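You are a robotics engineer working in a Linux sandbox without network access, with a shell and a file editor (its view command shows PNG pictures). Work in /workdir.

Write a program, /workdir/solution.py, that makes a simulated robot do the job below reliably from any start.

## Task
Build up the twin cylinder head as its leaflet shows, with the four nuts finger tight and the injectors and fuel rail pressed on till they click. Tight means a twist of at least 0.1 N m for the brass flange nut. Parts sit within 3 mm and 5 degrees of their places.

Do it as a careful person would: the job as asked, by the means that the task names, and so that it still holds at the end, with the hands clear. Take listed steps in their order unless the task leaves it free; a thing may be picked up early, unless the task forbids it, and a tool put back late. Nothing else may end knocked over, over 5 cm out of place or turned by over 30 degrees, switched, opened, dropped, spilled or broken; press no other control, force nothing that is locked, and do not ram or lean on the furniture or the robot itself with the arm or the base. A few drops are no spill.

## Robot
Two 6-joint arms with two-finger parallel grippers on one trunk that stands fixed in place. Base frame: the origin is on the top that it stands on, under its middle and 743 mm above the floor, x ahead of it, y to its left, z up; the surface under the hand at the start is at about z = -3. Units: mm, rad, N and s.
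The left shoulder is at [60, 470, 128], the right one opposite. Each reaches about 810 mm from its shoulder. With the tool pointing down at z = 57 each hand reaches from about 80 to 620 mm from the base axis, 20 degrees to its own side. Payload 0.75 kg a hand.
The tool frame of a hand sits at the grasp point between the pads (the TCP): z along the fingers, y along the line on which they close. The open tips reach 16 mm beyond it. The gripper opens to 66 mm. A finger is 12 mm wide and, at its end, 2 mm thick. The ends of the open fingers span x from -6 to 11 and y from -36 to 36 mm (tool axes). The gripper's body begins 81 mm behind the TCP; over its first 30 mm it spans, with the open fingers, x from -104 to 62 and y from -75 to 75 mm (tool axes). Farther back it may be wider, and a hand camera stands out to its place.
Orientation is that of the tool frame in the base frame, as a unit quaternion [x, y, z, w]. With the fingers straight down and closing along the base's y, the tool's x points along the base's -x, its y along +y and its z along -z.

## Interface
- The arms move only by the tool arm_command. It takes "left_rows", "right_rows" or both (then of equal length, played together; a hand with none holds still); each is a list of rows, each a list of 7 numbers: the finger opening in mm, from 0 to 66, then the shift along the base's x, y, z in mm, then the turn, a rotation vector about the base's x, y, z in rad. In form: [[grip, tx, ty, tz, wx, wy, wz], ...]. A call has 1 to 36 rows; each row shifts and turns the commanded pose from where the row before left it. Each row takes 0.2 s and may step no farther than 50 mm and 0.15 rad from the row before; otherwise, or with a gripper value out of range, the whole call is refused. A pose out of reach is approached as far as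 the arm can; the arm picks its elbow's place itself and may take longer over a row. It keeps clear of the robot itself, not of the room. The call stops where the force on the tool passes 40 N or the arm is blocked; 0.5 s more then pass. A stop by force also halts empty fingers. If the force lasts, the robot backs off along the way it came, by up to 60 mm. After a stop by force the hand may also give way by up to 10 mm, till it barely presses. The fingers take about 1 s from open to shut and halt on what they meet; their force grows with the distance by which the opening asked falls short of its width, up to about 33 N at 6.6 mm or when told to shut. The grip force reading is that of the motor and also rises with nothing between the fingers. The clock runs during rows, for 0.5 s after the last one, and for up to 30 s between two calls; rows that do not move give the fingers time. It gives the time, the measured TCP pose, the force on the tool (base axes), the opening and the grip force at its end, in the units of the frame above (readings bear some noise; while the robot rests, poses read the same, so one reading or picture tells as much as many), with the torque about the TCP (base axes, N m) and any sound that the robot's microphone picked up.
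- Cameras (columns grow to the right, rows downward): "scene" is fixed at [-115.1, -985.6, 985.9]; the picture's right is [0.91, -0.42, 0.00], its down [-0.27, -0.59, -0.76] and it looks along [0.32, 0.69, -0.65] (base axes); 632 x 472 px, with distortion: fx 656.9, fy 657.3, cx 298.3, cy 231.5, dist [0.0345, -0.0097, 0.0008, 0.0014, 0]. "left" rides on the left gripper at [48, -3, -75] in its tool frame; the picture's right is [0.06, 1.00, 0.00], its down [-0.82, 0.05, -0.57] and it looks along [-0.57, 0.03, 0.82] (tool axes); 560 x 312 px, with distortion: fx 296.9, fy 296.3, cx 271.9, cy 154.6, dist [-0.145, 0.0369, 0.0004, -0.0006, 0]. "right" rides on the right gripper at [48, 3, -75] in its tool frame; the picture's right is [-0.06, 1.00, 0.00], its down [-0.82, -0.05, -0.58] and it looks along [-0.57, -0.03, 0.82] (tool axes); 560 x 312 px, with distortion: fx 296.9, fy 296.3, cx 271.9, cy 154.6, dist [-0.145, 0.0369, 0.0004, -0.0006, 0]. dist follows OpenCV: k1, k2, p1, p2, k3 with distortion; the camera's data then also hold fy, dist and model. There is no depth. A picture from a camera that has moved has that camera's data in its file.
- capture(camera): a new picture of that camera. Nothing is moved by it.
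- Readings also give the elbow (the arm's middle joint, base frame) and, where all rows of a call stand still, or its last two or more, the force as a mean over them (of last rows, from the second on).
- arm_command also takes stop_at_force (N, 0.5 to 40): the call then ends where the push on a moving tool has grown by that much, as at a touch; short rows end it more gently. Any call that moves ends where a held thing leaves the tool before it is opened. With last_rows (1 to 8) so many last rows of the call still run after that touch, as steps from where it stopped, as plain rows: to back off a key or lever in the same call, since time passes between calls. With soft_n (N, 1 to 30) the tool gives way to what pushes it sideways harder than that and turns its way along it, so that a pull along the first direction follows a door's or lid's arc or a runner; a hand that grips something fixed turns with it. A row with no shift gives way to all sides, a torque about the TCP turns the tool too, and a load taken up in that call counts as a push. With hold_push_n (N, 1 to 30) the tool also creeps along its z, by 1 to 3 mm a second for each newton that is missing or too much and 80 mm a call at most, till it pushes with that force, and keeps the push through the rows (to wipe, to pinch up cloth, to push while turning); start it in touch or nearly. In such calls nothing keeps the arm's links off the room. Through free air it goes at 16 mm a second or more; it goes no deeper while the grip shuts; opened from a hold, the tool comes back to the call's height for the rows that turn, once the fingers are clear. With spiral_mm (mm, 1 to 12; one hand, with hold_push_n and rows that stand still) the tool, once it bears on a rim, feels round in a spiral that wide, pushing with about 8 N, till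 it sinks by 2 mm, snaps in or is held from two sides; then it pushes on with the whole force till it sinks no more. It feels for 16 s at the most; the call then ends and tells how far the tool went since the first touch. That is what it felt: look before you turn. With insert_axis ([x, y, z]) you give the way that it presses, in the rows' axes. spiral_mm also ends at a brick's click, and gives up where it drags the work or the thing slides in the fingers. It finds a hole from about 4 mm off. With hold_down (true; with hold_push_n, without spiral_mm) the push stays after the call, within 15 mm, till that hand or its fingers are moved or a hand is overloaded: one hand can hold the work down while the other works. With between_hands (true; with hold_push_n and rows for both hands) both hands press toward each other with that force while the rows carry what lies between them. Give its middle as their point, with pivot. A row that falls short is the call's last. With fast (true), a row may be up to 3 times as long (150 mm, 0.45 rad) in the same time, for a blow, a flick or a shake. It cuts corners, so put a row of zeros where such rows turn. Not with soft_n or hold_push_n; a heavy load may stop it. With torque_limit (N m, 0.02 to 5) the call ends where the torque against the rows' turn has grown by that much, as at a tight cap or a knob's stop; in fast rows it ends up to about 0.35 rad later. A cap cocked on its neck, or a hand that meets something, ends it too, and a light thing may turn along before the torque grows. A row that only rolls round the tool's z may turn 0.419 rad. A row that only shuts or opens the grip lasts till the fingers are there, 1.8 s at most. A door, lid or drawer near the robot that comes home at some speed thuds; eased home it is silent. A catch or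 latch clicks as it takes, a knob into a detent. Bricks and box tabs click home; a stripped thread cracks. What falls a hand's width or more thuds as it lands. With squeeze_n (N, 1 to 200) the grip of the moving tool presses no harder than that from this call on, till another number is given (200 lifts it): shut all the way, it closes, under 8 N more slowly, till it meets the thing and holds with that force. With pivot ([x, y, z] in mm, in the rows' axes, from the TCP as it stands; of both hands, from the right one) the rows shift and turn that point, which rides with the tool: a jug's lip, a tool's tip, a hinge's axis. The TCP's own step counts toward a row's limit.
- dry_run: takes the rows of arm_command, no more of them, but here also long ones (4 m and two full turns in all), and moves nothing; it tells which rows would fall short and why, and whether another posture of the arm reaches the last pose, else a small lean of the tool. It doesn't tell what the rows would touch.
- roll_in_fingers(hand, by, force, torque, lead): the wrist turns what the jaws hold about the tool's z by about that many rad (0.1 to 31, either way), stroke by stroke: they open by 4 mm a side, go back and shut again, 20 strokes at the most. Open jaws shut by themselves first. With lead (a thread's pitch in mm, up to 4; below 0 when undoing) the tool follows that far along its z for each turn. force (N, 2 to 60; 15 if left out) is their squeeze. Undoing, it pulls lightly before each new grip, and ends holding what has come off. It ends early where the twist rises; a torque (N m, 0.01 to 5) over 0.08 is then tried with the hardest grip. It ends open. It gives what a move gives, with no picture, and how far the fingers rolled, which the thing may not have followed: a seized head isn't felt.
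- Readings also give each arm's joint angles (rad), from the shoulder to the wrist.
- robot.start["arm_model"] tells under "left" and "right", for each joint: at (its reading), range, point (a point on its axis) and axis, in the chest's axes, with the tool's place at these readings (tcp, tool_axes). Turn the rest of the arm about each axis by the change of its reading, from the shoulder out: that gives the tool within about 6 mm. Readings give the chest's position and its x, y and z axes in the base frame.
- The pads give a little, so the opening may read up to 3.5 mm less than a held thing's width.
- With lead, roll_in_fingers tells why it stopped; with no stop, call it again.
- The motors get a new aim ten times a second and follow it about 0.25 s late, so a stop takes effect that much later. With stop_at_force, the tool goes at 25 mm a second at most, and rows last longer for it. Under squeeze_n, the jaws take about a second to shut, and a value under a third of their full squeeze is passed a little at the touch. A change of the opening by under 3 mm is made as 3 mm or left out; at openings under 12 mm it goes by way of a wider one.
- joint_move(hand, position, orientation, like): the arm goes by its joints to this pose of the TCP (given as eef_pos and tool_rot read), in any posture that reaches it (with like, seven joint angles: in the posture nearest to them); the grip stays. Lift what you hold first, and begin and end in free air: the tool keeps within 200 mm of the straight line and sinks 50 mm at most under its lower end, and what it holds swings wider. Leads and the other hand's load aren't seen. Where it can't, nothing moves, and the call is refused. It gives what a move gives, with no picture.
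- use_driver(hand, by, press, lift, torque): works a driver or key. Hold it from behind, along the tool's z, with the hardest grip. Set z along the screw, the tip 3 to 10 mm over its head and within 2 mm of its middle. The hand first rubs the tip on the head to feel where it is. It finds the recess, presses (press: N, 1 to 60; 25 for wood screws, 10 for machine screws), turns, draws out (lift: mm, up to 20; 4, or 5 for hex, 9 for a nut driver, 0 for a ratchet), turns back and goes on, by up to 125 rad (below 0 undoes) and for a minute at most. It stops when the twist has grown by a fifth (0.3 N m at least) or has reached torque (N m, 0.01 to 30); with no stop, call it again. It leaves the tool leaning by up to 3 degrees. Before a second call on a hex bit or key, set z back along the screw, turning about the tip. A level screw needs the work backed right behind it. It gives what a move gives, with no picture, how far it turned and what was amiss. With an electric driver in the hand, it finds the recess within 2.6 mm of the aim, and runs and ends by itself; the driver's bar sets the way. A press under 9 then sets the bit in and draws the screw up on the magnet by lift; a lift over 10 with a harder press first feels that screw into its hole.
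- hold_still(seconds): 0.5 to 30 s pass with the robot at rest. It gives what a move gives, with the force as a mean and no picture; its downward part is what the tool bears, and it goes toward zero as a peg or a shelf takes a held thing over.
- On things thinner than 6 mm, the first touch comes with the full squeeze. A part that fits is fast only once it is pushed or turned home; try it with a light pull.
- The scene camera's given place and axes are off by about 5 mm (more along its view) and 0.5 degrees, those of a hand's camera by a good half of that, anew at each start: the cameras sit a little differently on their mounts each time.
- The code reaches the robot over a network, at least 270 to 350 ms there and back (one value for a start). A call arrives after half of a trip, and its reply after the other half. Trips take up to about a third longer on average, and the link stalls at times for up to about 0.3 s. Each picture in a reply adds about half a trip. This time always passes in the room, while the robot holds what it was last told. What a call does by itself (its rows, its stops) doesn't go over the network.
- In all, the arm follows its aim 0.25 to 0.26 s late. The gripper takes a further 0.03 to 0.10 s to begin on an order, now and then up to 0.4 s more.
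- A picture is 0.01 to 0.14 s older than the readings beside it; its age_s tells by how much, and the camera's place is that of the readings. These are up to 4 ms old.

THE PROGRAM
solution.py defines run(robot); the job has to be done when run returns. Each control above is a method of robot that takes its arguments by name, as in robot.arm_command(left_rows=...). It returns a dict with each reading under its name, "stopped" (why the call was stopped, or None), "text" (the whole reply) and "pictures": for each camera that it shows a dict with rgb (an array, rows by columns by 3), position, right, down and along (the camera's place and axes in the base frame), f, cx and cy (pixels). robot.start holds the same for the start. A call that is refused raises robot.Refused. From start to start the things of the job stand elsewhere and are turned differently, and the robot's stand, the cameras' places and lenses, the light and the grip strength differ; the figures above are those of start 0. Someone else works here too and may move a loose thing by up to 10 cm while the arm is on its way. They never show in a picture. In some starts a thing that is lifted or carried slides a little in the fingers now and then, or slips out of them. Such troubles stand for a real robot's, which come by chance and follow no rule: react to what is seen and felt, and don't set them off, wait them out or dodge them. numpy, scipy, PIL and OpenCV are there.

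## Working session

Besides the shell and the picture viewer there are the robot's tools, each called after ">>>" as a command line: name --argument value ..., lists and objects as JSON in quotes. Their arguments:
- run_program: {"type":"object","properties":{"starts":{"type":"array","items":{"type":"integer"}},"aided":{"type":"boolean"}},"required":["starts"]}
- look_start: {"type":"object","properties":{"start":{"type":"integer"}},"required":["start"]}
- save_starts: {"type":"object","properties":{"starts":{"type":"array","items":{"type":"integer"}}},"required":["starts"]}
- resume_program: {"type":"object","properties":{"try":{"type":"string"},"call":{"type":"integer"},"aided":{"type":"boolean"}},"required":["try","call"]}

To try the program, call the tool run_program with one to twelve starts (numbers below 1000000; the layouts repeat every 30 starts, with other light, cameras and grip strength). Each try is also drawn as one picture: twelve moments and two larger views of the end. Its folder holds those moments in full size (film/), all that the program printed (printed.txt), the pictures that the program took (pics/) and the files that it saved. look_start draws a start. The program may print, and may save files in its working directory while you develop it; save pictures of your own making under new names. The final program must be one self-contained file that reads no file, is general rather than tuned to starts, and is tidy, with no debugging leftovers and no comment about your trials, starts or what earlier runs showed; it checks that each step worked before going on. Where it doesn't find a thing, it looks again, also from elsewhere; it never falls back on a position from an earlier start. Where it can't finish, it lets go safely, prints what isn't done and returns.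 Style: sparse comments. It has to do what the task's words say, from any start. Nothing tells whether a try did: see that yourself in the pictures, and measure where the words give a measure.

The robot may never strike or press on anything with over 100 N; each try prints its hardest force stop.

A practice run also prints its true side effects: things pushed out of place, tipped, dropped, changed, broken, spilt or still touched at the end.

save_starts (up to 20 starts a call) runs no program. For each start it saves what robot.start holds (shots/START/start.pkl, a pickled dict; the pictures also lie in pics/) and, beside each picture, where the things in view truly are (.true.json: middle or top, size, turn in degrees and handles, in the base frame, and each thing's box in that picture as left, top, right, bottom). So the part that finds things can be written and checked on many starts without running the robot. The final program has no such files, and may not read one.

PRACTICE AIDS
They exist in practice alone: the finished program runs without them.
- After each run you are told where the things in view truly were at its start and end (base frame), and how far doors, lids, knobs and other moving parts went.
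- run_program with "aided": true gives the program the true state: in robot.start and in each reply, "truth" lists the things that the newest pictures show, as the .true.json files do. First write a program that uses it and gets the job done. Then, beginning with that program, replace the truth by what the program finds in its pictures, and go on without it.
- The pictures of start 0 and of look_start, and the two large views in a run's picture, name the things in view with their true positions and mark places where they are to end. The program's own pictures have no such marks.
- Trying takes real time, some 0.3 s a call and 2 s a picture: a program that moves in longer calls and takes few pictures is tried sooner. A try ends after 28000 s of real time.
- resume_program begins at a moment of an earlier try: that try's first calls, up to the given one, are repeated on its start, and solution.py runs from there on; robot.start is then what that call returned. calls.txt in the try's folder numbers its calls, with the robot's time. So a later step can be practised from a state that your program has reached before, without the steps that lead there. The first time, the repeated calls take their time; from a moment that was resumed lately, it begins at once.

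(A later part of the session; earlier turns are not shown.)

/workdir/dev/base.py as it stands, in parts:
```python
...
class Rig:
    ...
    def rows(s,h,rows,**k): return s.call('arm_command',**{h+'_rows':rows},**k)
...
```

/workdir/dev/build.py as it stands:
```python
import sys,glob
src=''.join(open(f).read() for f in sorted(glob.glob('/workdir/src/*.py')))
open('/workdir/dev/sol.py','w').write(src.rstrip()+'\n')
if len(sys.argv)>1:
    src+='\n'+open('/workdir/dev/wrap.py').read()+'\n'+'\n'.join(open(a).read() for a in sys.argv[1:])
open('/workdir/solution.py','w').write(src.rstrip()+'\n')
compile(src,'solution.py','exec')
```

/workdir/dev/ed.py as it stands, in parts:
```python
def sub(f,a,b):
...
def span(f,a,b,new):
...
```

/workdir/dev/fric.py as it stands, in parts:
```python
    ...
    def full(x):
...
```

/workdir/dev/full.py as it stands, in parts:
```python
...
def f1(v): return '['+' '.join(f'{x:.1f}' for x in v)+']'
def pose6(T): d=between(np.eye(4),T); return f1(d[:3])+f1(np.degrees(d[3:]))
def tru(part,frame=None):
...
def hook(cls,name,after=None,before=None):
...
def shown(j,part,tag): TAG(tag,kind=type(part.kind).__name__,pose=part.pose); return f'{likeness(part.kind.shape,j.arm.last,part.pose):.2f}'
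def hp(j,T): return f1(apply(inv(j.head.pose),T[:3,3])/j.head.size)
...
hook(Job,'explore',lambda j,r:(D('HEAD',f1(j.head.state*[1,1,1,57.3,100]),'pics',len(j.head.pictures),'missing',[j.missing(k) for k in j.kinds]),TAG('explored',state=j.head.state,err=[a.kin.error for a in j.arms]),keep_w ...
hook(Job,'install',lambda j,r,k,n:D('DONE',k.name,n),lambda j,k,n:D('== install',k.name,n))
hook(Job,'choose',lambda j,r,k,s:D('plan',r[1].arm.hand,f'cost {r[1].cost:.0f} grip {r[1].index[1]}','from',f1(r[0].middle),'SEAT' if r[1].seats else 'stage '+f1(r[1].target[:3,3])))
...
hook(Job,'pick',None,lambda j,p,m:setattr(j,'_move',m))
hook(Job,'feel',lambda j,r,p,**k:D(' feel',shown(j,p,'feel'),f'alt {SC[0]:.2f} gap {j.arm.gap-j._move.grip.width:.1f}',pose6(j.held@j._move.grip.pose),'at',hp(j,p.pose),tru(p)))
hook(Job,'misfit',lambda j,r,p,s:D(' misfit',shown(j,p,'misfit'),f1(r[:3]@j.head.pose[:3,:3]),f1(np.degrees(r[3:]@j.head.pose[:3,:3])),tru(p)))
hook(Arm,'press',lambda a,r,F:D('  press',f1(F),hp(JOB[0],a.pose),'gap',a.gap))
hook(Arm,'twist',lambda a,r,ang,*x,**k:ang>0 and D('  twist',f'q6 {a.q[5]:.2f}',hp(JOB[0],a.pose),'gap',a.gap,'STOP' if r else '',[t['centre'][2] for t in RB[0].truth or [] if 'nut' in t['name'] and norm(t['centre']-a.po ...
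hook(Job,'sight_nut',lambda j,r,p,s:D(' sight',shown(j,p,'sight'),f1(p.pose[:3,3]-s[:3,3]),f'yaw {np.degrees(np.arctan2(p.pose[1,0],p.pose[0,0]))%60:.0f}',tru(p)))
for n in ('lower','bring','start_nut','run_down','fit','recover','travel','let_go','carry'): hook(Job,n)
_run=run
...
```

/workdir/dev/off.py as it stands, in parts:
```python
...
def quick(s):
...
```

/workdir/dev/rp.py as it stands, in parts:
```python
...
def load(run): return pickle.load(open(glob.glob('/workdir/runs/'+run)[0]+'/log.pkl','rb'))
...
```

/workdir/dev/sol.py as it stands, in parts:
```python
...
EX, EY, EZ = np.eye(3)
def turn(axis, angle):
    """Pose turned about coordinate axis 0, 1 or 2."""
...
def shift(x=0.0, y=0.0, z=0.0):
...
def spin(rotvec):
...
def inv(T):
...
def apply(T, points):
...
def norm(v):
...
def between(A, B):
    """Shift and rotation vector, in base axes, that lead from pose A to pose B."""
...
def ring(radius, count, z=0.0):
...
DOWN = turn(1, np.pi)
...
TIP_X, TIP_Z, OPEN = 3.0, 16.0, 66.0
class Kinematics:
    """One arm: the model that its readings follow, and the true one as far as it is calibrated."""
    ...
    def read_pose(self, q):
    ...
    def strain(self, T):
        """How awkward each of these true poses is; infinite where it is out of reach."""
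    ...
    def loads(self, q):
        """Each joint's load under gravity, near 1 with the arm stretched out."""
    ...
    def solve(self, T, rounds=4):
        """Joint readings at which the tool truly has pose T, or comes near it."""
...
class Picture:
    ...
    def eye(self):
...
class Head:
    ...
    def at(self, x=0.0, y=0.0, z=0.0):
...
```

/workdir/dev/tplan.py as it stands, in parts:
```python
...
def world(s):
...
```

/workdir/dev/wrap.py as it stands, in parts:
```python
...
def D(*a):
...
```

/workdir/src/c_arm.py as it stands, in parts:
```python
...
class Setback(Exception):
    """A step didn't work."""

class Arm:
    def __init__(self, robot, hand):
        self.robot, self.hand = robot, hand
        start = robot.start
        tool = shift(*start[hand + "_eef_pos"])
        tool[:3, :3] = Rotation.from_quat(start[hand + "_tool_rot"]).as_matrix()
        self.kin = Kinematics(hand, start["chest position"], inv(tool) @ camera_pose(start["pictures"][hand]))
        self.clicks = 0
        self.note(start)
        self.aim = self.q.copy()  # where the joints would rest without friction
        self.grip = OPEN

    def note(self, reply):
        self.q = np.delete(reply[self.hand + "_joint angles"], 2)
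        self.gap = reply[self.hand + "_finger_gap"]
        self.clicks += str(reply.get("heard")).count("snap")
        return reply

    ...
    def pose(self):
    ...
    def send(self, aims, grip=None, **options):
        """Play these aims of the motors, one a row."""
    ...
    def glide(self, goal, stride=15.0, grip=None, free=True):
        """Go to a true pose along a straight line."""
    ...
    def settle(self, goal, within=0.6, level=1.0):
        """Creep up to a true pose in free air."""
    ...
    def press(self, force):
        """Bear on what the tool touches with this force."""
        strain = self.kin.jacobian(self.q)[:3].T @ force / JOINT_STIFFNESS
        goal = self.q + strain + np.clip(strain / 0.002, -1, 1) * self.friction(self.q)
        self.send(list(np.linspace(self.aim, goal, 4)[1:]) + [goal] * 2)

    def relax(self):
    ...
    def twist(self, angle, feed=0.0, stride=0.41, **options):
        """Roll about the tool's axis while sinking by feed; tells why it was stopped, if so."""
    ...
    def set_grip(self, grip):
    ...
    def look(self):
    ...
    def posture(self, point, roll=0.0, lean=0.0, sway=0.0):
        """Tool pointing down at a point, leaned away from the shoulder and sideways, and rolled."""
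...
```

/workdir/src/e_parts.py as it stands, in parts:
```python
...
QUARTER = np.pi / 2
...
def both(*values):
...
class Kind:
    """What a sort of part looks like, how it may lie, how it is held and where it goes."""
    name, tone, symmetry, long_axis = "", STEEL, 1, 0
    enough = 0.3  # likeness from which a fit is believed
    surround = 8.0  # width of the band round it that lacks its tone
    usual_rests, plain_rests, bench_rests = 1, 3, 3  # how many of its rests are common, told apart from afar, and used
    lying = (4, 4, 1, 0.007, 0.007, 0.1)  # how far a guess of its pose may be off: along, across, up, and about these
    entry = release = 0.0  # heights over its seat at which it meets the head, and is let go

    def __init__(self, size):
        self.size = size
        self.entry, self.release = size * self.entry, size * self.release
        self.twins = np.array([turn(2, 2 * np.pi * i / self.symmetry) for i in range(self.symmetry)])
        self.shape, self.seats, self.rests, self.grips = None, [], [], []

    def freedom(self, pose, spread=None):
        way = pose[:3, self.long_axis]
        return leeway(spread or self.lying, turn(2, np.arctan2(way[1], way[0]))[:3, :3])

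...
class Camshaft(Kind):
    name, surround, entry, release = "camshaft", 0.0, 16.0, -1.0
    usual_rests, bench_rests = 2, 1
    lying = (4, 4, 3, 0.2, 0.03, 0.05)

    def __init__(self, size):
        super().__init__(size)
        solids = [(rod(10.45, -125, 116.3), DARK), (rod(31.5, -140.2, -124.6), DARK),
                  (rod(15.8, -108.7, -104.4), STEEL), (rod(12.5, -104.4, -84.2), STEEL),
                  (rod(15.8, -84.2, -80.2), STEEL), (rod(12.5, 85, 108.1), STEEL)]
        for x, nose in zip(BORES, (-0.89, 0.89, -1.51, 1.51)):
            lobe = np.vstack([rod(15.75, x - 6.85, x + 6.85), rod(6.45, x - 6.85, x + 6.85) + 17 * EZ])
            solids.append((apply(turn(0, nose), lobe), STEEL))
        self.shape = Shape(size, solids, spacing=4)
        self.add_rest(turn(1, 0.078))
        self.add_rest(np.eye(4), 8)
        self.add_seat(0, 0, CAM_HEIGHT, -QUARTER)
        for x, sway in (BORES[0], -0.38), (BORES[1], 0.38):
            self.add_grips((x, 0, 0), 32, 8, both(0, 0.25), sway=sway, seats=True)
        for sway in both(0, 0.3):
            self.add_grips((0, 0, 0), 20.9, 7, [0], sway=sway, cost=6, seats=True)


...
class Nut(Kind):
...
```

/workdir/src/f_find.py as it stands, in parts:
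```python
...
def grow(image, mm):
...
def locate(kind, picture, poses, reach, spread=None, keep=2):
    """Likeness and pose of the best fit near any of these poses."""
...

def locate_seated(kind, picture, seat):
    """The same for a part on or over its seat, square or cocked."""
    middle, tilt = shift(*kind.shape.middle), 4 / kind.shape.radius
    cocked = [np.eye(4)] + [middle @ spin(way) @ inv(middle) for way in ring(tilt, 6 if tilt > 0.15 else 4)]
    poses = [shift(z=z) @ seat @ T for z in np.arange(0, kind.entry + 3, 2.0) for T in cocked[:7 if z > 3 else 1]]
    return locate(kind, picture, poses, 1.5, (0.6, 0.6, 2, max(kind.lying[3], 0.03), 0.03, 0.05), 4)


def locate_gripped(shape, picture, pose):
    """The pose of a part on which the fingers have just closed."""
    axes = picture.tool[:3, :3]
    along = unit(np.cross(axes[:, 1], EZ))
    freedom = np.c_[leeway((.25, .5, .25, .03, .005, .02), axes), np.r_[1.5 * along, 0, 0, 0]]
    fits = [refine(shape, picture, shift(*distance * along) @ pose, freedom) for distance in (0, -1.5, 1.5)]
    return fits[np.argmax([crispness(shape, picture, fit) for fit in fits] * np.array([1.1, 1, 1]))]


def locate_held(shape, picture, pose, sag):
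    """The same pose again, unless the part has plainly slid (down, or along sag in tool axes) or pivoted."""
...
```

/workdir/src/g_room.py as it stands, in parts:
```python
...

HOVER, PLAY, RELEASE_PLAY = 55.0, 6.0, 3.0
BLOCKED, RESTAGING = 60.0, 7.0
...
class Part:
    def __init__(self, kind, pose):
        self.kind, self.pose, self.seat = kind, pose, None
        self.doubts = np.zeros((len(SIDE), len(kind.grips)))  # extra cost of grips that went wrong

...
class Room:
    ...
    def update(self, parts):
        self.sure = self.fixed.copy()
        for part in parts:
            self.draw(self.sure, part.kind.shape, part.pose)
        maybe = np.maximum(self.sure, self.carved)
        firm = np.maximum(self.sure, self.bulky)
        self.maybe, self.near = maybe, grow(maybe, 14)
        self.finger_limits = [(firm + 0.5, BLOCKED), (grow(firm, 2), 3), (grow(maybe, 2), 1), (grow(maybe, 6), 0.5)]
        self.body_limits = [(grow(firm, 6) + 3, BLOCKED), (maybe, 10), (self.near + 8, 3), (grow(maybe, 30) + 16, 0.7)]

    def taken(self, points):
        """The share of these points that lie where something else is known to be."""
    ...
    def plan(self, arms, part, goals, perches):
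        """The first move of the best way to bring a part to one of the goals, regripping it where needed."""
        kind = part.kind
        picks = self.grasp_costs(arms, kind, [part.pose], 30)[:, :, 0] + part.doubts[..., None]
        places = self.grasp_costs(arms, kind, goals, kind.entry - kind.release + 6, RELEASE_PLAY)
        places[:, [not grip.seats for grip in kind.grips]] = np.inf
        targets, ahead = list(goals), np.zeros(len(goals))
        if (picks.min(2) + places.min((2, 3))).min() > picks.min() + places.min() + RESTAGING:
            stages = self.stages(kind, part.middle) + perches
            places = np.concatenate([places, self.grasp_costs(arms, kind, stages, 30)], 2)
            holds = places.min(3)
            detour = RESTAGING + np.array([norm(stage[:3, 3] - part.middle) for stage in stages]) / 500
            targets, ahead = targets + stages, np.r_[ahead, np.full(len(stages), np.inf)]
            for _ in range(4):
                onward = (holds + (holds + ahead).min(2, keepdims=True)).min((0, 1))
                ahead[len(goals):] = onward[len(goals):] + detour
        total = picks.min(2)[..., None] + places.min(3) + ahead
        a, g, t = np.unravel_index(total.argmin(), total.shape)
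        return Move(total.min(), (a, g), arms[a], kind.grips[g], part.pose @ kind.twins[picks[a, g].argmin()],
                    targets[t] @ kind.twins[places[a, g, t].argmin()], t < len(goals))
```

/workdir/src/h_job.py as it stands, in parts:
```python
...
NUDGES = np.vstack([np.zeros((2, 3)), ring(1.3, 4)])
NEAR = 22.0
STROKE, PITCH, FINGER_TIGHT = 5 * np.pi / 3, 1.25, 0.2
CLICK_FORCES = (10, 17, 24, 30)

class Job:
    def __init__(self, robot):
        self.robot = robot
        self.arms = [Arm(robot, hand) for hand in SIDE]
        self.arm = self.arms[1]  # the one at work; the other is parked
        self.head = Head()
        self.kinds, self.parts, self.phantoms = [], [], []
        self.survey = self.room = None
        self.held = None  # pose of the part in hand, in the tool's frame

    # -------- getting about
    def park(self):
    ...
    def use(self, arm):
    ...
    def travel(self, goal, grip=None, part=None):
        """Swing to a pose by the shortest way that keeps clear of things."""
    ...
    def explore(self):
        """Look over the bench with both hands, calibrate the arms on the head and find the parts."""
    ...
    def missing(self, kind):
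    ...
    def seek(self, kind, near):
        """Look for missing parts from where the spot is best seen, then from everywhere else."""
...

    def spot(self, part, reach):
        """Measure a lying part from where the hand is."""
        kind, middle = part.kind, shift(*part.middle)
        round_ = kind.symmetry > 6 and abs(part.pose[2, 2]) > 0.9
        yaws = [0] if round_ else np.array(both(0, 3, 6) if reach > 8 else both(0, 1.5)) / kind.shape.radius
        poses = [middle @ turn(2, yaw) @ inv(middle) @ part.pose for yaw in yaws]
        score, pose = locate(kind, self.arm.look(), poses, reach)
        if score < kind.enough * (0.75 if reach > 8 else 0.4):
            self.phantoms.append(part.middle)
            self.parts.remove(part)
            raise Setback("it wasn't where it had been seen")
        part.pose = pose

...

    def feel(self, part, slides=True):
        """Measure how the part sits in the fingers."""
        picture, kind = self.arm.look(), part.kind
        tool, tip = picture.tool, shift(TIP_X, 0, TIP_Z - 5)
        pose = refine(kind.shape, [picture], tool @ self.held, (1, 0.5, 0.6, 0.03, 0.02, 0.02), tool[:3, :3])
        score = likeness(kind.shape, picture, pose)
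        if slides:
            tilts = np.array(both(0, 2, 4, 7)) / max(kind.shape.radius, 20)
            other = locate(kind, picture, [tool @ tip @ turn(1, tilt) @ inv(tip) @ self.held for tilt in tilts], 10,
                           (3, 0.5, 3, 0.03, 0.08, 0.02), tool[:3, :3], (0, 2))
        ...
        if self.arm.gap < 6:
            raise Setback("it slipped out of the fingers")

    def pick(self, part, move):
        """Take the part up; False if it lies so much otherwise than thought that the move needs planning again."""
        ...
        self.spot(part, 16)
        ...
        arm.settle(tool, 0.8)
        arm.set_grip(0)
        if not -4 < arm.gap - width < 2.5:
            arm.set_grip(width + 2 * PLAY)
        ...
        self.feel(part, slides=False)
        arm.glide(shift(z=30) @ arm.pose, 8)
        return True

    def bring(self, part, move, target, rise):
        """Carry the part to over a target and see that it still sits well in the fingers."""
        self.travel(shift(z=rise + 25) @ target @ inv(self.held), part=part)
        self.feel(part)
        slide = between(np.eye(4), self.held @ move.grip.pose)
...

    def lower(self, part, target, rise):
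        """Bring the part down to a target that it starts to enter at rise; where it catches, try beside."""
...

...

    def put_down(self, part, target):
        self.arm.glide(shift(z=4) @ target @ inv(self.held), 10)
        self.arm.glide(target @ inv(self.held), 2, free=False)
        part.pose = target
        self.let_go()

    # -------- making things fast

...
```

```bash
cd /workdir && cat > /tmp/ed2.py <<'E'
import sys; sys.path.insert(0,'/workdir/dev')
from ed import *
F='src/f_find.py'
span(F,'def locate_seated(','def locate_gripped','''def locate_seated(kind, picture, seat):
    """The same for a part on its seat, unless it is plainly better seen over it, square or cocked."""
    middle, tilt = shift(*kind.shape.middle), 4 / kind.shape.radius
    cocked = [np.eye(4)] + [middle @ spin(way) @ inv(middle) for way in ring(tilt, 6 if tilt > 0.15 else 4)]
    spread = (0.6, 0.6, 2, max(kind.lying[3], 0.03), 0.03, 0.05)
    low = locate(kind, picture, [seat, shift(z=2) @ seat], 1.5, spread)
    high = locate(kind, picture, [shift(z=z) @ seat @ T for z in np.arange(4, kind.entry + 3, 2) for T in cocked], 1.5,
                  spread, 4)
    return high if high[0] > 1.2 * low[0] else low


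''')
F='src/c_arm.py'
sub(F,'''class Arm:
''','''class Slip(Setback):
    """What was held has left the fingers."""


class Arm:
''')
sub(F,'raise Setback("it slipped out of the fingers")','raise Slip("it slipped out of the fingers")')
F='src/e_parts.py'
sub(F,'''at which it meets the head, and is let go
''','''at which it meets the head, and is let go
    play = 3.0  # how far each finger opens to let it go
    askew = 0.12  # turn from its seat, as measured, at which it is set in anew
''')
sub(F,'''    usual_rests, bench_rests = 2, 1
''','''    usual_rests, bench_rests, play, askew = 2, 1, 8.0, 0.07
''')
F='src/g_room.py'
sub(F,'HOVER, PLAY, RELEASE_PLAY = 55.0, 6.0, 3.0','HOVER, PLAY = 55.0, 6.0')
sub(F,'kind.entry - kind.release + 6, RELEASE_PLAY)','kind.entry - kind.release + 6, kind.play)')
sub(F,'''[(firm + 0.5, BLOCKED), (grow(firm, 2), 3), (grow(maybe, 2), 1), (grow(maybe, 6), 0.5)]''','''[(firm + 0.5, BLOCKED), (grow(firm, 2), 5), (grow(firm, 4), 2), (grow(maybe, 2), 1),
                              (grow(maybe, 8), 0.5)]''')
sub(F,'''        self.kind, self.pose, self.seat = kind, pose, None
''','''        self.kind, self.pose = kind, pose
        self.seat, self.done = None, False  # the seat that it is in, and whether it is fast there
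''')
F='src/h_job.py'
sub(F,'CLICK_FORCES = (10, 17, 24, 30)','CLICK_FORCES = (10, 15, 19, 23, 26, 29, 32)')
sub(F,'''        self.held = None  # pose of the part in hand, in the tool's frame
''','''        self.held = self.sag = None  # in the tool's frame: the part in hand, and where down was when it was taken
''')
sub(F,'''            self.phantoms.append(part.middle)
            self.parts.remove(part)
            raise Setback("it wasn't where it had been seen")
''','''            self.phantoms.append(part.middle)
            self.lose(part)
''')
sub(F,'''    def spot(self, part, reach):''','''    def lose(self, part):
        self.parts.remove(part)
        raise Setback("it wasn't where it should be")

    def spot(self, part, reach):''')
span(F,'    def feel(','    def pick(','''    def feel(self, part):
        """See how the part sits in the fingers by now."""
        if self.arm.gap < 6:
            raise Slip("it slipped out of the fingers")
        picture = self.arm.look()
        part.pose = locate_held(part.kind.shape, picture, picture.tool @ self.held, self.sag)
        self.held = inv(picture.tool) @ part.pose

    def grasp(self, part, tool, grip):
        arm = self.arm
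        arm.set_grip(0)
        if not -4 < arm.gap - grip.width < 2.5:
            arm.set_grip(grip.width + 2 * PLAY)
            raise Setback("the fingers didn't close on it squarely")
        # The fingers bring it into line between them; along them it stays as it lay.
        held = shift(*(inv(arm.pose) @ tool)[:3, 3] * [1, 0, 1]) @ inv(grip.pose)
        picture = arm.look()
        part.pose = locate_gripped(part.kind.shape, picture, picture.tool @ held)
        self.held, self.sag = inv(picture.tool) @ part.pose, -picture.tool[2, :3]

''')
span(F,'''        arm.set_grip(0)
        if not -4 < arm.gap - width''','        arm.glide(shift(z=30) @ arm.pose, 8)','''        self.grasp(part, tool, move.grip)
''')
span(F,'    def lower(','    def put_down','''    def sink(self, part, target, rise):
        """Press the part down from rise over a target, a little at a time; False where it catches."""
        arm, middle = self.arm, part.kind.shape.middle
        height, stalls = rise + 1, 0
        while stalls < 2:
            base = target @ inv(self.held) if height > rise - 4 else shift(z=-height) @ arm.pose
            arm.glide(shift(z=max(height - 7, -1 - 2 * stalls)) @ base, 3, free=False)
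            if apply(arm.pose @ self.held - target, middle)[2] < 3:
                self.feel(part)
            last, height = height, apply(arm.pose @ self.held - target, middle)[2]
            if height < 3:
                return True
            stalls += height > last - 1.5
        if isinstance(part.kind, Rail):
            # Its cups bind on the injectors unless it is free to find its own way.
            arm.set_grip(arm.gap + 5)
            arm.glide(target @ inv(self.held), 3, free=False)
            if apply(arm.pose @ self.held - target, middle)[2] < 4.5:
                return True
            arm.set_grip(0)
        return False

    def lower(self, part, move):
        """Set the part into its place on the head; where it catches, try again a little beside."""
        arm, rise = self.arm, part.kind.entry - part.kind.release
        self.bring(part, move, move.target, rise)
        for nudge in NUDGES:
            goal = shift(*nudge) @ move.target @ inv(self.held)
            arm.glide(shift(z=rise + 5) @ goal, 10)
            arm.settle(shift(z=rise + 4) @ goal, 0.5, 2)
            if self.sink(part, shift(*nudge) @ move.target, rise):
                part.pose = move.target
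                return
            arm.glide(shift(z=rise + 6) @ goal, 6, free=False)
            self.feel(part)
        raise Setback("it wouldn't go into its place")

    def let_go(self, play):
        arm = self.arm
        self.held = None
        arm.set_grip(arm.gap + 2 * play + 1.5)
        arm.glide(arm.pose @ shift(z=-NEAR), 8)
        arm.glide(arm.pose @ shift(z=NEAR - HOVER), grip=arm.grip + 16)

''')
sub(F,'''        part.pose = target
        self.let_go()
''','''        part.pose = target
        self.let_go(part.kind.play)
''')
span(F,'    # -------- making things fast',None,'''    def hover(self, tools, grip):
        """Go to over whichever of these tool poses an arm reaches best, and return that one."""
        tools = np.array(tools)
        costs = np.array([arm.kin.strain(tools) + (arm is not self.arm) for arm in self.arms])
        a, t = np.unravel_index(costs.argmin(), costs.shape)
        self.use(self.arms[a])
        self.travel(tools[t] @ shift(z=-40), grip)
        return tools[t]

    def inspect(self, part, seat, leniency=1):
        """See that a part which was let go over its seat sits in it."""
        kind, middle = part.kind, shift(*part.kind.shape.middle)
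        twin = min(seat @ kind.twins, key=lambda twin: norm(between(twin, part.pose)[3:]))
        score, part.pose = locate_seated(kind, self.arm.look(), twin)
        miss, part.seat = between(twin @ middle, part.pose @ middle), None
        if score < 0.6 * kind.enough:
            self.lose(part)
        if norm(miss[:3]) > 4.5 or norm(miss[3:5 if kind.symmetry > 2 else 6]) > kind.askew * leniency:
            raise Setback("it doesn't sit right")
        part.seat = seat

    # -------- clicking home

    def press_till_click(self):
        for force in CLICK_FORCES:
            if self.arm.clicked or self.arm.press(-force * EZ):
                break
        self.arm.relax()

    def fingertips_on(self, kind, seat):
        """Poses of the shut hand on the top of a seated part."""
        top = seat @ shift(z=kind.shape.corners[:, 2].max() + kind.release)
        return [top @ turn(2, yaw) @ DOWN @ shift(-TIP_X, 0, -TIP_Z) for yaw in both(QUARTER)]

    def click_home(self, part):
        arm = self.arm
        for _ in range(3):
            if arm.clicked:
                return
            tool = self.hover(self.fingertips_on(part.kind, part.seat), 0)
            arm = self.arm
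            arm.clicked = False
            arm.glide(shift(z=7) @ tool)
            arm.settle(shift(z=6) @ tool, 1, 2)
            arm.glide(shift(z=-3) @ tool, 3, free=False)
            self.press_till_click()
            arm.glide(arm.pose @ shift(z=-NEAR), 8, free=False)
            arm.glide(arm.pose @ shift(z=NEAR - HOVER), grip=45)
            self.inspect(part, part.seat)
        if not arm.clicked:
            raise Setback("it didn't click")

    # -------- nuts

    def over_stud(self, seat, arm):
        """Poses of a nut on the tip of its stud with the wrist wound back, upright or leaned a little for reach."""
        point = seat[:3, 3] + self.head.size * Nut.entry * EZ
        return [arm.posture(point, -arm.kin.side * STROKE / 2, lean) @ DOWN for lean in (0, 0.025, 0.05, 0.075)]

    def stud_top(self, kind, seat):
        tops = np.array(self.over_stud(seat, self.arm))
        return tops[np.argmin(self.arm.kin.strain(shift(z=6) @ tops @ kind.grips[0].pose) + np.arange(len(tops)))]

    def start_nut(self, part, move, seat):
        """Set the nut on its stud and turn it till a light pull shows that the thread has taken."""
        arm, top = self.arm, self.stud_top(part.kind, seat)
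        self.bring(part, move, top, 0)
        for nudge in NUDGES:
            goal = top @ DOWN
            goal[:3, 3] += nudge - goal[:3, :3] @ self.held[:3, 3]
            arm.glide(shift(z=5) @ goal, 10)
            arm.settle(shift(z=4) @ goal, 0.5, 2)
            arm.glide(shift(z=-2) @ goal, 2, free=False)
            if not arm.twist(STROKE, 1.0, torque_limit=FINGER_TIGHT):
                low = arm.pose[2, 3]
                for _ in range(2):
                    arm.press(5 * EZ)
                if arm.pose[2, 3] < low + 2:
                    arm.relax()
                    part.seat, self.held = seat, None
                    return
                arm.glide(shift(z=8) @ arm.pose)
            arm.twist(arm.kin.side * (arm.kin.solve(goal)[5] - arm.aim[5]))
            self.feel(part)
        raise Setback("the thread didn't take")

    def sight_nut(self, part):
        """See how far down its stud the nut is, and how it is turned."""
        kind = part.kind
        poses = [part.seat @ shift(z=z) @ turn(2, yaw)
                 for z in np.arange(0, kind.entry + 1, 2) for yaw in np.arange(6) * np.pi / 18]
        score, part.pose = locate(kind, self.arm.look(), poses, 1.5, (0.6, 0.6, 1.5, 0.01, 0.01, 0.1))
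        if score < kind.enough:
            self.lose(part)

    def run_down(self, part):
        """Turn a started nut, stroke by stroke, till it is finger tight twice over."""
        arm, grip, top, tight = self.arm, part.kind.grips[0], self.stud_top(part.kind, part.seat), 0
        for _ in range(16):
            arm.set_grip(grip.width + 2 * PLAY)
            if tight:
                arm.glide(shift(z=14) @ arm.pose)
            arm.twist(-STROKE / 2 - arm.kin.side * arm.q[5])
            self.sight_nut(part)
            yaw = (between(top, part.pose)[5] + 0.8) % (np.pi / 3) - 0.8
            # Spinning needs the nut on the wrist's axis; tightening needs it in the middle of the pads.
            tool = top @ turn(2, yaw)
            tool[:3, 3] = part.pose[:3, 3]
            tool = tool @ grip.pose @ shift(-TIP_X * tight)
            if arm.pose[2, 3] > tool[2, 3] + 8:
                arm.glide(shift(z=11) @ tool)
                arm.glide(shift(z=1) @ tool, 6, free=False)
            arm.settle(tool, 0.8, 1.0)
            arm.set_grip(0)
            try:
                angle = 1.5 if tight else STROKE / 2 - arm.kin.side * arm.q[5]
                feed = PITCH * self.head.size * angle / (2 * np.pi)
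                tight = tight + 1 if arm.twist(angle, feed, 0.1 if tight else 0.41, torque_limit=FINGER_TIGHT) else 0
            except Slip:
                tight = 1
            if tight == 2 and part.pose[2, 3] < part.seat[2, 3] + 3:
                return self.let_go(part.kind.play)
            tight = min(tight, 1)
        if part.pose[2, 3] > top[2, 3] - 2:
            part.seat = None
        raise Setback("it didn't come tight")

    # -------- step by step

    def choose(self, kind, seat):
        """The loose part that is best brought to a seat, and its next move."""
        goals, perches = [shift(z=kind.release) @ seat], []
        if isinstance(kind, Nut):
            goals = [top for arm in self.arms for top in self.over_stud(seat, arm)]
        if isinstance(kind, Injector):
            perches = [goals[0] @ turn(2, yaw) for yaw in np.arange(1, 24) * np.pi / 12]
        options = []
        for part in self.parts:
            if part.kind is kind and part.seat is None:
                self.room.update([other for other in self.parts if other is not part])
                move = self.room.plan(self.arms, part, goals, perches)
                at_seat = norm(part.middle - apply(seat, kind.shape.middle)) < 30
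                options.append((move.cost + (move.arm is not self.arm) - 1000 * at_seat, len(options), part, move))
        if not options or min(options)[0] == np.inf:
            raise Setback("it is out of reach" if options else "it wasn't found")
        return min(options)[2:]

    def carry(self, part, move, seat):
        """Make one move with a part: to its seat, or to where it can be gripped anew."""
        self.room.update(self.parts)
        self.use(move.arm)
        if not self.pick(part, move):
            return
        self.room.update([other for other in self.parts if other is not part])
        self.arm.clicked = False
        if norm(move.target[:2, 3] - seat[:2, 3]) > 1:
            self.bring(part, move, move.target, 0)
            self.put_down(part, move.target)
        elif isinstance(part.kind, Nut):
            self.start_nut(part, move, seat)
        else:
            self.lower(part, move)
            if isinstance(part.kind, Injector) and move.seats:
                self.press_till_click()
            self.let_go(part.kind.play)
            if move.seats:
                self.inspect(part, seat, 1 + part.doubts.sum() // 6)

    def fasten(self, part):
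        self.room.update(self.parts)
        if isinstance(part.kind, Nut):
            self.run_down(part)
        if isinstance(part.kind, (Injector, Rail)):
            self.click_home(part)
        part.done = True

    def recover(self, part, move, seat, slipped):
        """Put back what is still in hand, get clear, and see whether what fell has gone into its seat."""
        arm = self.arm
        arm.relax()
        if self.held is None:
            return self.let_go(part.kind.play)
        if not slipped:
            arm.glide(shift(z=25) @ arm.pose, 8, free=False)
            self.travel(shift(z=30) @ move.source @ inv(self.held), part=part)
            return self.put_down(part, move.source)
        part.pose = arm.pose @ self.held
        self.let_go(part.kind.play)
        if norm(part.pose[:2, 3] - seat[:2, 3]) < 15:
            self.hover(self.fingertips_on(part.kind, seat), 45)
            self.inspect(part, seat)
        elif norm(part.pose[:3, 3] - move.source[:3, 3]) < 50:
            part.pose = move.source
        else:
            self.parts.remove(part)

    def install(self, kind, seat):
        """Fill one seat, starting over after a setback."""
        near, troubles = seat[:3, 3], ["it kept moving"]
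        for _ in range(30):
            part, move = next((part for part in self.parts if part.seat is seat), None), None
            try:
                if not part:
                    if self.missing(kind):
                        self.seek(kind, near)
                    part, move = self.choose(kind, seat)
                    self.carry(part, move, seat)
                if part.seat is seat:
                    return self.fasten(part)
            except Setback as setback:
                near, slipped = self.arm.pose[:3, 3], isinstance(setback, Slip)
                troubles.append(setback)
                if move and not slipped:
                    part.doubts[move.index] += 3
                for _ in range(3 if part else 0):
                    try:
                        self.recover(part, move, seat, slipped)
                    except Setback as further:
                        slipped = isinstance(further, Slip)
                    if self.held is None:
                        break
                if len(troubles) > 8 or self.held is not None:
                    break
        raise Setback(f"{kind.name}: {troubles[-1]}")

    def build(self):
        self.explore()
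        for kind in self.kinds:
            # The seats farthest from where the parts lie come first, so that no hand reaches over a fitted one.
            side = sum(part.middle[1] for part in self.parts if part.kind is kind)
            for seat in sorted(kind.seats, key=lambda seat: side * seat[1, 3]):
                self.install(kind, self.head.pose @ seat)

    def undone(self):
        counts = [(kind, sum(part.kind is kind and part.done for part in self.parts)) for kind in self.kinds]
        return [f"{len(kind.seats) - done} x {kind.name}" for kind, done in counts if done < len(kind.seats)]


def run(robot):
    job = Job(robot)
    try:
        job.build()
        print("The cylinder head is built up.")
    except (Setback, robot.Refused) as trouble:
        print(f"Stopped ({trouble}). Not fitted: {', '.join(job.undone()) or 'all parts'}.")
    with contextlib.suppress(Setback, robot.Refused):
        job.park()
''')
F='src/c_arm.py'
sub(F,'self.clicks = 0','self.clicked = False')
sub(F,'self.clicks += str(reply.get("heard")).count("snap")','self.clicked |= "snap" in str(reply.get("heard"))')
sub(F,'''with this force."""''','''with this force; tells why it was stopped, if so."""''')
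sub(F,'        self.send(list(np.linspace(self.aim, goal, 4)[1:]) + [goal] * 2)','        return self.send(list(np.linspace(self.aim, goal, 4)[1:]) + [goal] * 2)')
E
python3 /tmp/ed2.py && python3 dev/build.py && cat dev/off.py | head -40
```

```text
import sys,glob,pickle,os; sys.path.insert(0,'/workdir/dev')
from sol import *
from mont import mont
np.set_printoptions(precision=2,suppress=True,linewidth=200)
def runof(s): return sorted(glob.glob(f'/workdir/runs/01[3-6]_start{s}'))[-1]
def unpack(p): return {**p,'rgb':cv2.imdecode(p['rgb'],1)[...,::-1]}
class Fake: pass
def replay(run,calibrate=True):
    run=runof(run) if isinstance(run,int) else '/workdir/runs/'+run
    L=pickle.load(open(run+'/log.pkl','rb')); r=Fake(); r.start=dict(L[0][2]); r.start['pictures']={c:unpack(p) for c,p in r.start['pictures'].items()}
    arms={h:Arm(r,h) for h in SIDE}; pics=[]; truth=[]
    for i,(n,k,rep,tag) in enumerate(L):
        if 'left_finger_gap' in rep: st=rep
        for c,p in rep['pictures'].items():
            if c in arms:
                P=Picture(unpack(p),arms[c].kin,st[c+'_finger_gap']); P.i=i; P.hand=c; P.tag=tag.get('tag','start' if i==0 else ''); P.info=tag; P.truth=rep.get('truth'); pics.append(P)
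        if i<84:
          for t in rep.get('truth') or []:
            if not any(o['name']==t['name'] and norm(np.subtract(o['centre'],t['centre']))<4 for o in truth): truth.append(t)
    head=Head()
    if calibrate:
      for h,a in arms.items():
        own=[p for p in pics if p.hand==h]; sv=[p for p in own if p.tag in('start','survey')]
        head.tips[a.kin]=(sv[0],finger_tips(sv))
        for p in sv: head.observe(p,True)
        head.adjust(4)
        for p in own:
            if p.tag=='cal': head.observe(p,True)
        head.adjust(3)
        for p in own:
            if p.tag in('start','survey','cal'): head.observe(p)
        head.adjust(3)
      for p in pics: p.update(); p.mask_fingers()
    return arms,head,pics,truth
def quick(s):
    arms,head,pics,truth=replay(s,False); c=pickle.load(open(f'/workdir/cache/{s}.pkl','rb')); head.state=c['state']
    for h,a in arms.items(): a.kin.error=c['err'][h]
    for p in pics: p.slack=c['slack'][p.i,p.hand]; p.update(); p.mask_fingers()
    G=grid(np.arange(100,520,15),np.arange(-500,320,15),[head.bench])
    for h,a in arms.items(): a.kin.mat=np.median(np.vstack([sample(p.rgb,p.project(G))[p.sees(G)] for p in pics if p.hand==h and p.tag=='survey']),0).astype(np.float32)
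```

```bash
cd /workdir && cat > /tmp/ed3.py <<'E'
import sys; sys.path.insert(0,'/workdir/dev')
from ed import *
F='src/c_arm.py'
sub(F,'self.clicked = False','self.clicks = 0')
sub(F,'self.clicked |= "snap" in str(reply.get("heard"))','self.clicks += str(reply.get("heard")).count("snap")')
F='src/g_room.py'
sub(F,'''whether it is fast there
''','''whether it is fast there
        self.clicks = 0  # how many had been heard before it was set in
''')
F='src/h_job.py'
sub(F,'''        self.travel(shift(z=rise + 25) @ target @ inv(self.held), part=part)
''','''        part.clicks = sum(arm.clicks for arm in self.arms)
        self.travel(shift(z=rise + 25) @ target @ inv(self.held), part=part)
''')
span(F,'    def press_till_click','    def fingertips_on','''    def clicked(self, part):
        return sum(arm.clicks for arm in self.arms) > part.clicks

    def press_till_click(self, part):
        for force in CLICK_FORCES:
            if self.clicked(part) or self.arm.press(-force * EZ):
                break
        self.arm.relax()

''')
span(F,'    def click_home','    # -------- nuts','''    def click_home(self, part):
        if not self.clicked(part):
            tool = self.hover(self.fingertips_on(part.kind, part.seat), 0)
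            arm = self.arm
            arm.glide(shift(z=7) @ tool)
            arm.settle(shift(z=6) @ tool, 1, 2)
            arm.glide(shift(z=-3) @ tool, 3, free=False)
            self.press_till_click(part)
            arm.glide(arm.pose @ shift(z=-NEAR), 8, free=False)
            arm.glide(arm.pose @ shift(z=NEAR - HOVER), grip=45)
            self.inspect(part, part.seat)
        if not self.clicked(part):
            raise Setback("it didn't click")

''')
sub(F,'''        self.arm.clicked = False
''','')
sub(F,'self.press_till_click()','self.press_till_click(part)')
sub(F,'''            self.inspect(part, seat)
        elif''','''            part.seat = seat
            if not isinstance(part.kind, Nut):
                self.inspect(part, seat)
        elif''')
sub(F,'if part.seat is seat), None), None','if np.array_equal(part.seat, seat)), None), None')
sub(F,'if part.seat is seat:','if part.seat is not None:')
F='src/f_find.py'
sub(F,'''    low = locate(kind, picture, [seat, shift(z=2) @ seat], 1.5, spread)
''','''    yaws = np.arange(36 if isinstance(kind, Injector) else 1) * np.pi / 18
    low = locate(kind, picture, [shift(z=z) @ seat @ turn(2, yaw) for z in (0, 2) for yaw in yaws], 1.5, spread)
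''')
F='dev/full.py'
sub(F,"hook(Job,'install',lambda j,r,k,n:D('DONE',k.name,n),lambda j,k,n:D('== install',k.name,n))","hook(Job,'install',lambda j,r,k,s:D('DONE',k.name),lambda j,k,s:D('== install',k.name,hp(j,s)))\n_install=Job.install\nJob.install=lambda j,k,s: any(p.done and np.array_equal(p.seat,s) for p in j.parts) or _install(j,k,s)")
span(F,"hook(Job,'feel'","hook(Arm,'press'",'''def felt(tag): return lambda j,r,p,*a:D(' '+tag,shown(j,p,tag),f'gap {j.arm.gap-j._move.grip.width:.1f}',pose6(j.held@j._move.grip.pose),'at',hp(j,p.pose),tru(p))
hook(Job,'feel',felt('feel')); hook(Job,'grasp',felt('grasp'))
hook(Job,'sink',lambda j,r,p,t,rise:D(' sink',r,hp(j,j.arm.pose@j.held),RB[0].reply.get(j.arm.hand+'_force','')))
_seated=locate_seated
def locate_seated(kind,picture,seat):
    s,T=_seated(kind,picture,seat); j=JOB[0]; m=shift(*kind.shape.middle); r=between(seat@m,T@m); p=Part(kind,T)
    D(' misfit',shown(j,p,'misfit'),f1(r[:3]@j.head.pose[:3,:3]),f1(np.degrees(r[3:]@j.head.pose[:3,:3])),tru(p)); return s,T
''')
sub(F,"lambda j,r,p,s:D(' sight',shown(j,p,'sight'),f1(p.pose[:3,3]-s[:3,3])","lambda j,r,p:D(' sight',shown(j,p,'sight'),f1(p.pose[:3,3]-p.seat[:3,3])")
sub(F,"'fit','recover'","'inspect','click_home','recover'")
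E
python3 /tmp/ed3.py && python3 dev/build.py dev/full.py && rm -f /tmp/world*.pkl && cat > /tmp/t4.py <<'E'
import sys; sys.path.insert(0,'/workdir/dev')
from tplan import *
for s in eval(sys.argv[1]):
    arms,head,sv,kinds,parts,F,room=world(s); truth=quick(s)[3]; o=[]
    for k,x in zip(kinds,F):
        n=len(k.seats); tr=[t for t in truth if t['name'].endswith(k.name)]
        d=[min([norm(t['centre']-p.middle) for t in tr] or [-1]) for p in parts if p.kind is k]
        o.append(f'{k.name[:3]}[{int(100*x[n-1][0])}/{int(100*x[n][0]) if len(x)>n else 0}] {max(d):.0f}')
    c=[p for p in parts if p.kind.name=='camshaft'][0]; com=apply(c.pose,[-40*head.size,0,0]); sh=arms[0].kin.shoulder
    ang=np.degrees(np.arctan2(c.pose[1,0],c.pose[0,0])-np.arctan2(*(com-sh)[1::-1])); sc=head.at(0,40)[:3,3]
    print(s,' '.join(o),f'| k {head.size:.2f} r {norm((com-sh)[:2]):.0f} ang {(ang+180)%360-180:.0f} z {c.pose[2,3]-head.bench:.0f} seat',[int(norm((sc-a.kin.shoulder)[:2])) for a in arms],flush=True)
E
(python3 /tmp/t4.py 'range(0,30,2)' > /tmp/o1 & python3 /tmp/t4.py 'range(1,30,2)' > /tmp/o2; wait); cat /tmp/o1 /tmp/o2 | sort -n
```

```text
0 tap[57/22] 4 cam[57/43] 6 cap[92/36] 3 nut[46/26] 2 inj[35/11] 1 fue[62/26] 2 | k 0.95 r 339 ang -147 z 20 seat [569, 554]
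1 tap[61/30] 7 cam[58/37] 5 cap[94/41] 4 nut[53/19] 4 inj[36/0] 4 fue[55/25] 1 | k 0.93 r 413 ang -157 z 37 seat [473, 619]
2 tap[55/24] 7 cam[43/25] 13 cap[94/40] 6 nut[42/29] 6 inj[38/0] 9 fue[61/23] 6 | k 0.98 r 463 ang -56 z 23 seat [477, 614]
3 tap[54/30] 3 cam[26/25] 30 cap[90/39] 3 nut[39/21] 4 inj[40/0] 5 fue[62/24] 2 | k 1.05 r 469 ang -138 z 41 seat [532, 580]
4 tap[56/18] 6 cam[47/32] 13 cap[90/34] 5 nut[41/20] 5 inj[41/0] 5 fue[62/24] 4 | k 1.02 r 396 ang -127 z 22 seat [514, 555]
5 tap[59/23] 6 cam[43/25] 13 cap[85/41] 4 nut[53/26] 5 inj[35/0] 4 fue[69/24] 4 | k 1.07 r 530 ang 120 z 22 seat [474, 618]
6 tap[56/24] 5 cam[42/27] 7 cap[88/39] 3 nut[54/26] 4 inj[42/0] 3 fue[55/20] 1 | k 1.01 r 446 ang -64 z 22 seat [573, 538]
7 tap[61/18] 3 cam[46/28] 8 cap[88/35] 2 nut[54/25] 3 inj[43/0] 3 fue[60/21] 1 | k 1.07 r 460 ang 109 z 23 seat [463, 636]
8 tap[57/33] 2 cam[59/48] 7 cap[40/38] 500 nut[42/19] 5 inj[35/0] 5 fue[70/26] 5 | k 0.95 r 500 ang -127 z 37 seat [634, 467]
9 tap[58/20] 4 cam[59/53] 5 cap[91/40] 6 nut[39/24] 5 inj[34/0] 12 fue[46/28] 4 | k 0.96 r 492 ang -127 z 38 seat [625, 499]
10 tap[56/30] 7 cam[63/53] 5 cap[91/36] 8 nut[37/18] 11 inj[36/0] 8 fue[76/24] 7 | k 0.94 r 474 ang -126 z 37 seat [610, 485]
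11 tap[57/34] 5 cam[59/47] 12 cap[89/39] 4 nut[35/18] 4 inj[38/0] 6 fue[70/27] 4 | k 1.03 r 503 ang -130 z 41 seat [627, 483]
12 tap[56/20] 9 cam[46/26] 8 cap[90/34] 10 nut[40/21] 13 inj[36/0] 14 fue[71/21] 10 | k 1.02 r 475 ang -73 z 22 seat [512, 587]
13 tap[60/21] 3 cam[46/32] 6 cap[92/32] 2 nut[38/30] 4 inj[35/0] 4 fue[54/35] 3 | k 0.93 r 554 ang 132 z 20 seat [643, 443]
14 tap[62/30] 7 cam[45/15] 3 cap[90/40] 7 nut[47/17] 7 inj[34/0] 7 fue[61/30] 7 | k 0.96 r 480 ang 64 z 21 seat [624, 469]
15 tap[57/20] 4 cam[45/31] 6 cap[90/43] 5 nut[30/20] 6 inj[32/0] 8 fue[58/25] 6 | k 0.99 r 498 ang -97 z 23 seat [640, 474]
16 tap[58/21] 12 cam[60/45] 2 cap[88/39] 5 nut[45/20] 7 inj[42/0] 6 fue[60/46] 3 | k 1.05 r 432 ang -154 z 42 seat [495, 638]
17 tap[61/21] 8 cam[57/39] 14 cap[94/36] 10 nut[41/19] 9 inj[39/0] 9 fue[67/29] 10 | k 0.92 r 437 ang -140 z 37 seat [545, 511]
18 tap[60/23] 9 cam[63/48] 9 cap[90/41] 7 nut[34/28] 8 inj[29/0] 8 fue[49/28] 9 | k 0.94 r 447 ang -145 z 38 seat [539, 577]
19 tap[62/20] 2 cam[47/28] 9 cap[90/39] 2 nut[38/15] 4 inj[37/0] 3 fue[54/28] 3 | k 0.97 r 365 ang 111 z 22 seat [492, 585]
20 tap[61/22] 5 cam[58/46] 9 cap[92/35] 3 nut[50/24] 7 inj[38/0] 6 fue[69/22] 4 | k 1.01 r 398 ang -134 z 39 seat [541, 562]
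21 tap[60/24] 2 cam[48/29] 9 cap[89/37] 2 nut[50/18] 2 inj[35/0] 2 fue[66/30] 2 | k 0.96 r 421 ang -61 z 21 seat [501, 627]
22 tap[58/25] 4 cam[48/30] 6 cap[90/35] 5 nut[46/24] 5 inj[34/0] 5 fue[55/34] 4 | k 1.03 r 487 ang 159 z 23 seat [557, 566]
23 tap[59/27] 6 cam[52/34] 8 cap[92/38] 6 nut[37/26] 5 inj[37/0] 4 fue[72/27] 8 | k 0.94 r 315 ang 59 z 21 seat [454, 633]
24 tap[59/32] 4 cam[60/37] 5 cap[92/39] 5 nut[43/26] 8 inj[34/0] 6 fue[67/24] 7 | k 0.92 r 421 ang -141 z 36 seat [526, 514]
25 tap[61/25] 10 cam[60/50] 6 cap[95/40] 5 nut[47/27] 6 inj[34/0] 5 fue[63/32] 5 | k 0.93 r 421 ang -156 z 37 seat [484, 650]
26 tap[62/24] 5 cam[45/25] 9 cap[90/39] 3 nut[56/22] 2 inj[32/0] 9 fue[66/25] 3 | k 0.94 r 493 ang -51 z 20 seat [453, 663]
27 tap[58/28] 5 cam[67/51] 13 cap[84/44] 8 nut[44/33] 9 inj[39/0] 9 fue[69/25] 8 | k 0.97 r 497 ang -129 z 39 seat [626, 460]
28 tap[58/27] 6 cam[46/21] 11 cap[95/34] 7 nut[49/16] 7 inj[41/0] 7 fue[64/24] 8 | k 1.02 r 276 ang -150 z 22 seat [597, 474]
29 tap[59/21] 6 cam[44/33] 6 cap[90/35] 9 nut[42/28] 9 inj[34/0] 10 fue[66/26] 10 | k 0.92 r 479 ang -113 z 20 seat [619, 507]
```

```bash
cd /workdir && cat > /tmp/t5.py <<'E'
import sys; sys.path.insert(0,'/workdir/dev')
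from rp import *
for run,rng in (('020_start5',range(225,252)),('021_start12',range(196,212))):
    L=load(run); kin=Kinematics('left',L[0][2]['chest position'],np.eye(4))
    for i in rng:
        r=L[i][2]
        if L[i][0]=='capture': continue
        q=np.delete(r['left_joint angles'],2); rows=np.array(L[i][1]['left_rows']); t=[t for t in r['truth'] if t['name']=='camshaft']
        T=kin.read_pose(q)
        print(i,len(rows),rows[:,1:4].sum(0).round(0),q[1:3].round(3),f'load {kin.loads(q)[1]:.2f} r {norm((T[:3,3]-kin.shoulder)[:2]):.0f} z {T[2,3]:.0f}',r['left_force'][2],r['left_finger_gap'],t[0]['centre'][2] if t else '',(r['stopped'] or '')[:60])
E
python3 /tmp/t5.py
```

```text
225 1 [0. 0. 0.] [0.7  1.22] load 1.16 r 522 z 25 8.4 33.8 21.0 
227 6 [ 3. -2. 53.] [0.7  1.19] load 1.17 r 517 z 33 -12.1 33.8 29.0 
228 36 [-176.  -21.  170.] [0.7  1.21] load 1.15 r 500 z 31 -4.6 34.2 26.0 stopped in row 5 (left hand): the arm was blocked; the comma
229 1 [ 1. -1.  5.] [0.7  1.21] load 1.15 r 500 z 31 -6.1 34.2 26.0 
230 6 [ 2. -1. 37.] [0.7  1.18] load 1.16 r 498 z 41 -13.4 33.8 36.0 
231 4 [ 20.  -9. -21.] [0.79 1.02] load 1.21 r 522 z 46 -8.7 33.8 41.0 
232 4 [ -2.  -0. -23.] [0.8  1.03] load 1.21 r 523 z 32 -2.1 33.8 28.0 
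233 7 [-2. -2. -9.] [0.8  1.06] load 1.21 r 523 z 26 11.8 33.8 21.0 
234 1 [0. 0. 0.] [0.8  1.06] load 1.21 r 524 z 26 1.4 41.8 21.0 
235 5 [12.  3. 48.] [0.79 1.  ] load 1.21 r 528 z 51 -2.4 41.8 21.0 
236 5 [ 7. 11.  9.] [0.78 0.92] load 1.22 r 531 z 79 -1.4 57.8 21.0 
237 36 [ 0. -2. -5.] [0.81 0.86] load 1.23 r 532 z 78 -1.0 62.8 21.0 
239 5 [-10.  -8. -15.] [0.79 1.02] load 1.21 r 527 z 44 0.4 45.8 21.0 
241 5 [ -9.  -5. -39.] [0.8  1.05] load 1.21 r 526 z 27 1.5 45.8 21.0 
242 1 [-0. -0. -1.] [0.8  1.05] load 1.21 r 526 z 27 1.7 45.8 21.0 
243 1 [-1. -0. -0.] [0.8  1.05] load 1.21 r 526 z 26 0.9 45.8 21.0 
244 1 [0. 0. 0.] [0.8  1.05] load 1.21 r 526 z 26 3.2 33.8 21.0 
246 6 [ 4. -2. 55.] [0.8 1. ] load 1.22 r 523 z 40 -11.3 33.8 35.0 
247 36 [-175.   -3.  159.] [0.79 1.07] load 1.19 r 501 z 28 -3.9 34.0 26.0 stopped in row 5 (left hand): the arm was blocked; the comma
248 1 [ 1. -1.  6.] [0.79 1.07] load 1.20 r 502 z 30 -6.6 34.0 27.0 
249 6 [ 2. -1. 39.] [0.79 1.01] load 1.20 r 504 z 45 -11.2 33.8 43.0 
250 5 [25. -9.  1.] [0.79 0.98] load 1.22 r 528 z 53 -9.4 33.8 49.0 
251 5 [ -8.   0. -49.] [0.81 1.03] load 1.22 r 526 z 30 -2.2 33.8 26.0 
196 1 [-0.  1. -0.] [0.46 1.64] load 1.00 r 492 z 29 1.2 44.4 18.0 
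197 1 [0. 0. 0.] [0.46 1.64] load 1.00 r 492 z 29 0.8 32.2 18.0 
199 6 [ 1. -0. 48.] [0.45 1.61] load 1.00 r 487 z 42 -11.1 32.2 31.0 
200 25 [-199. -328.   95.] [0.5  1.14] load 1.10 r 541 z 165 -5.4 32.2 153.0 
202 5 [  0.  -1. -25.] [0.52 1.18] load 1.11 r 543 z 140 -4.2 32.2 129.0 
203 1 [-3.  1. -1.] [0.52 1.19] load 1.11 r 543 z 138 -5.9 32.2 127.0 
204 1 [-1. -0. -0.] [0.52 1.19] load 1.11 r 542 z 138 -5.5 32.2 127.0 
205 1 [-0. -1.  0.] [0.52 1.19] load 1.11 r 541 z 136 -8.7 32.2 124.0 
206 1 [ 1. -2. 25.] [0.52 1.18] load 1.11 r 543 z 137 -9.3 32.2 126.0 
207 1 [-1.  3. -4.] [0.52 1.18] load 1.11 r 544 z 138 -8.5 32.2 126.0 
208 6 [  0.  -0. -31.] [0.52 1.22] load 1.11 r 542 z 127 -4.8 32.2 116.0 
210 5 [-1.  0. -7.] [0.52 1.23] load 1.11 r 541 z 121 -5.1 32.2 110.0 
```

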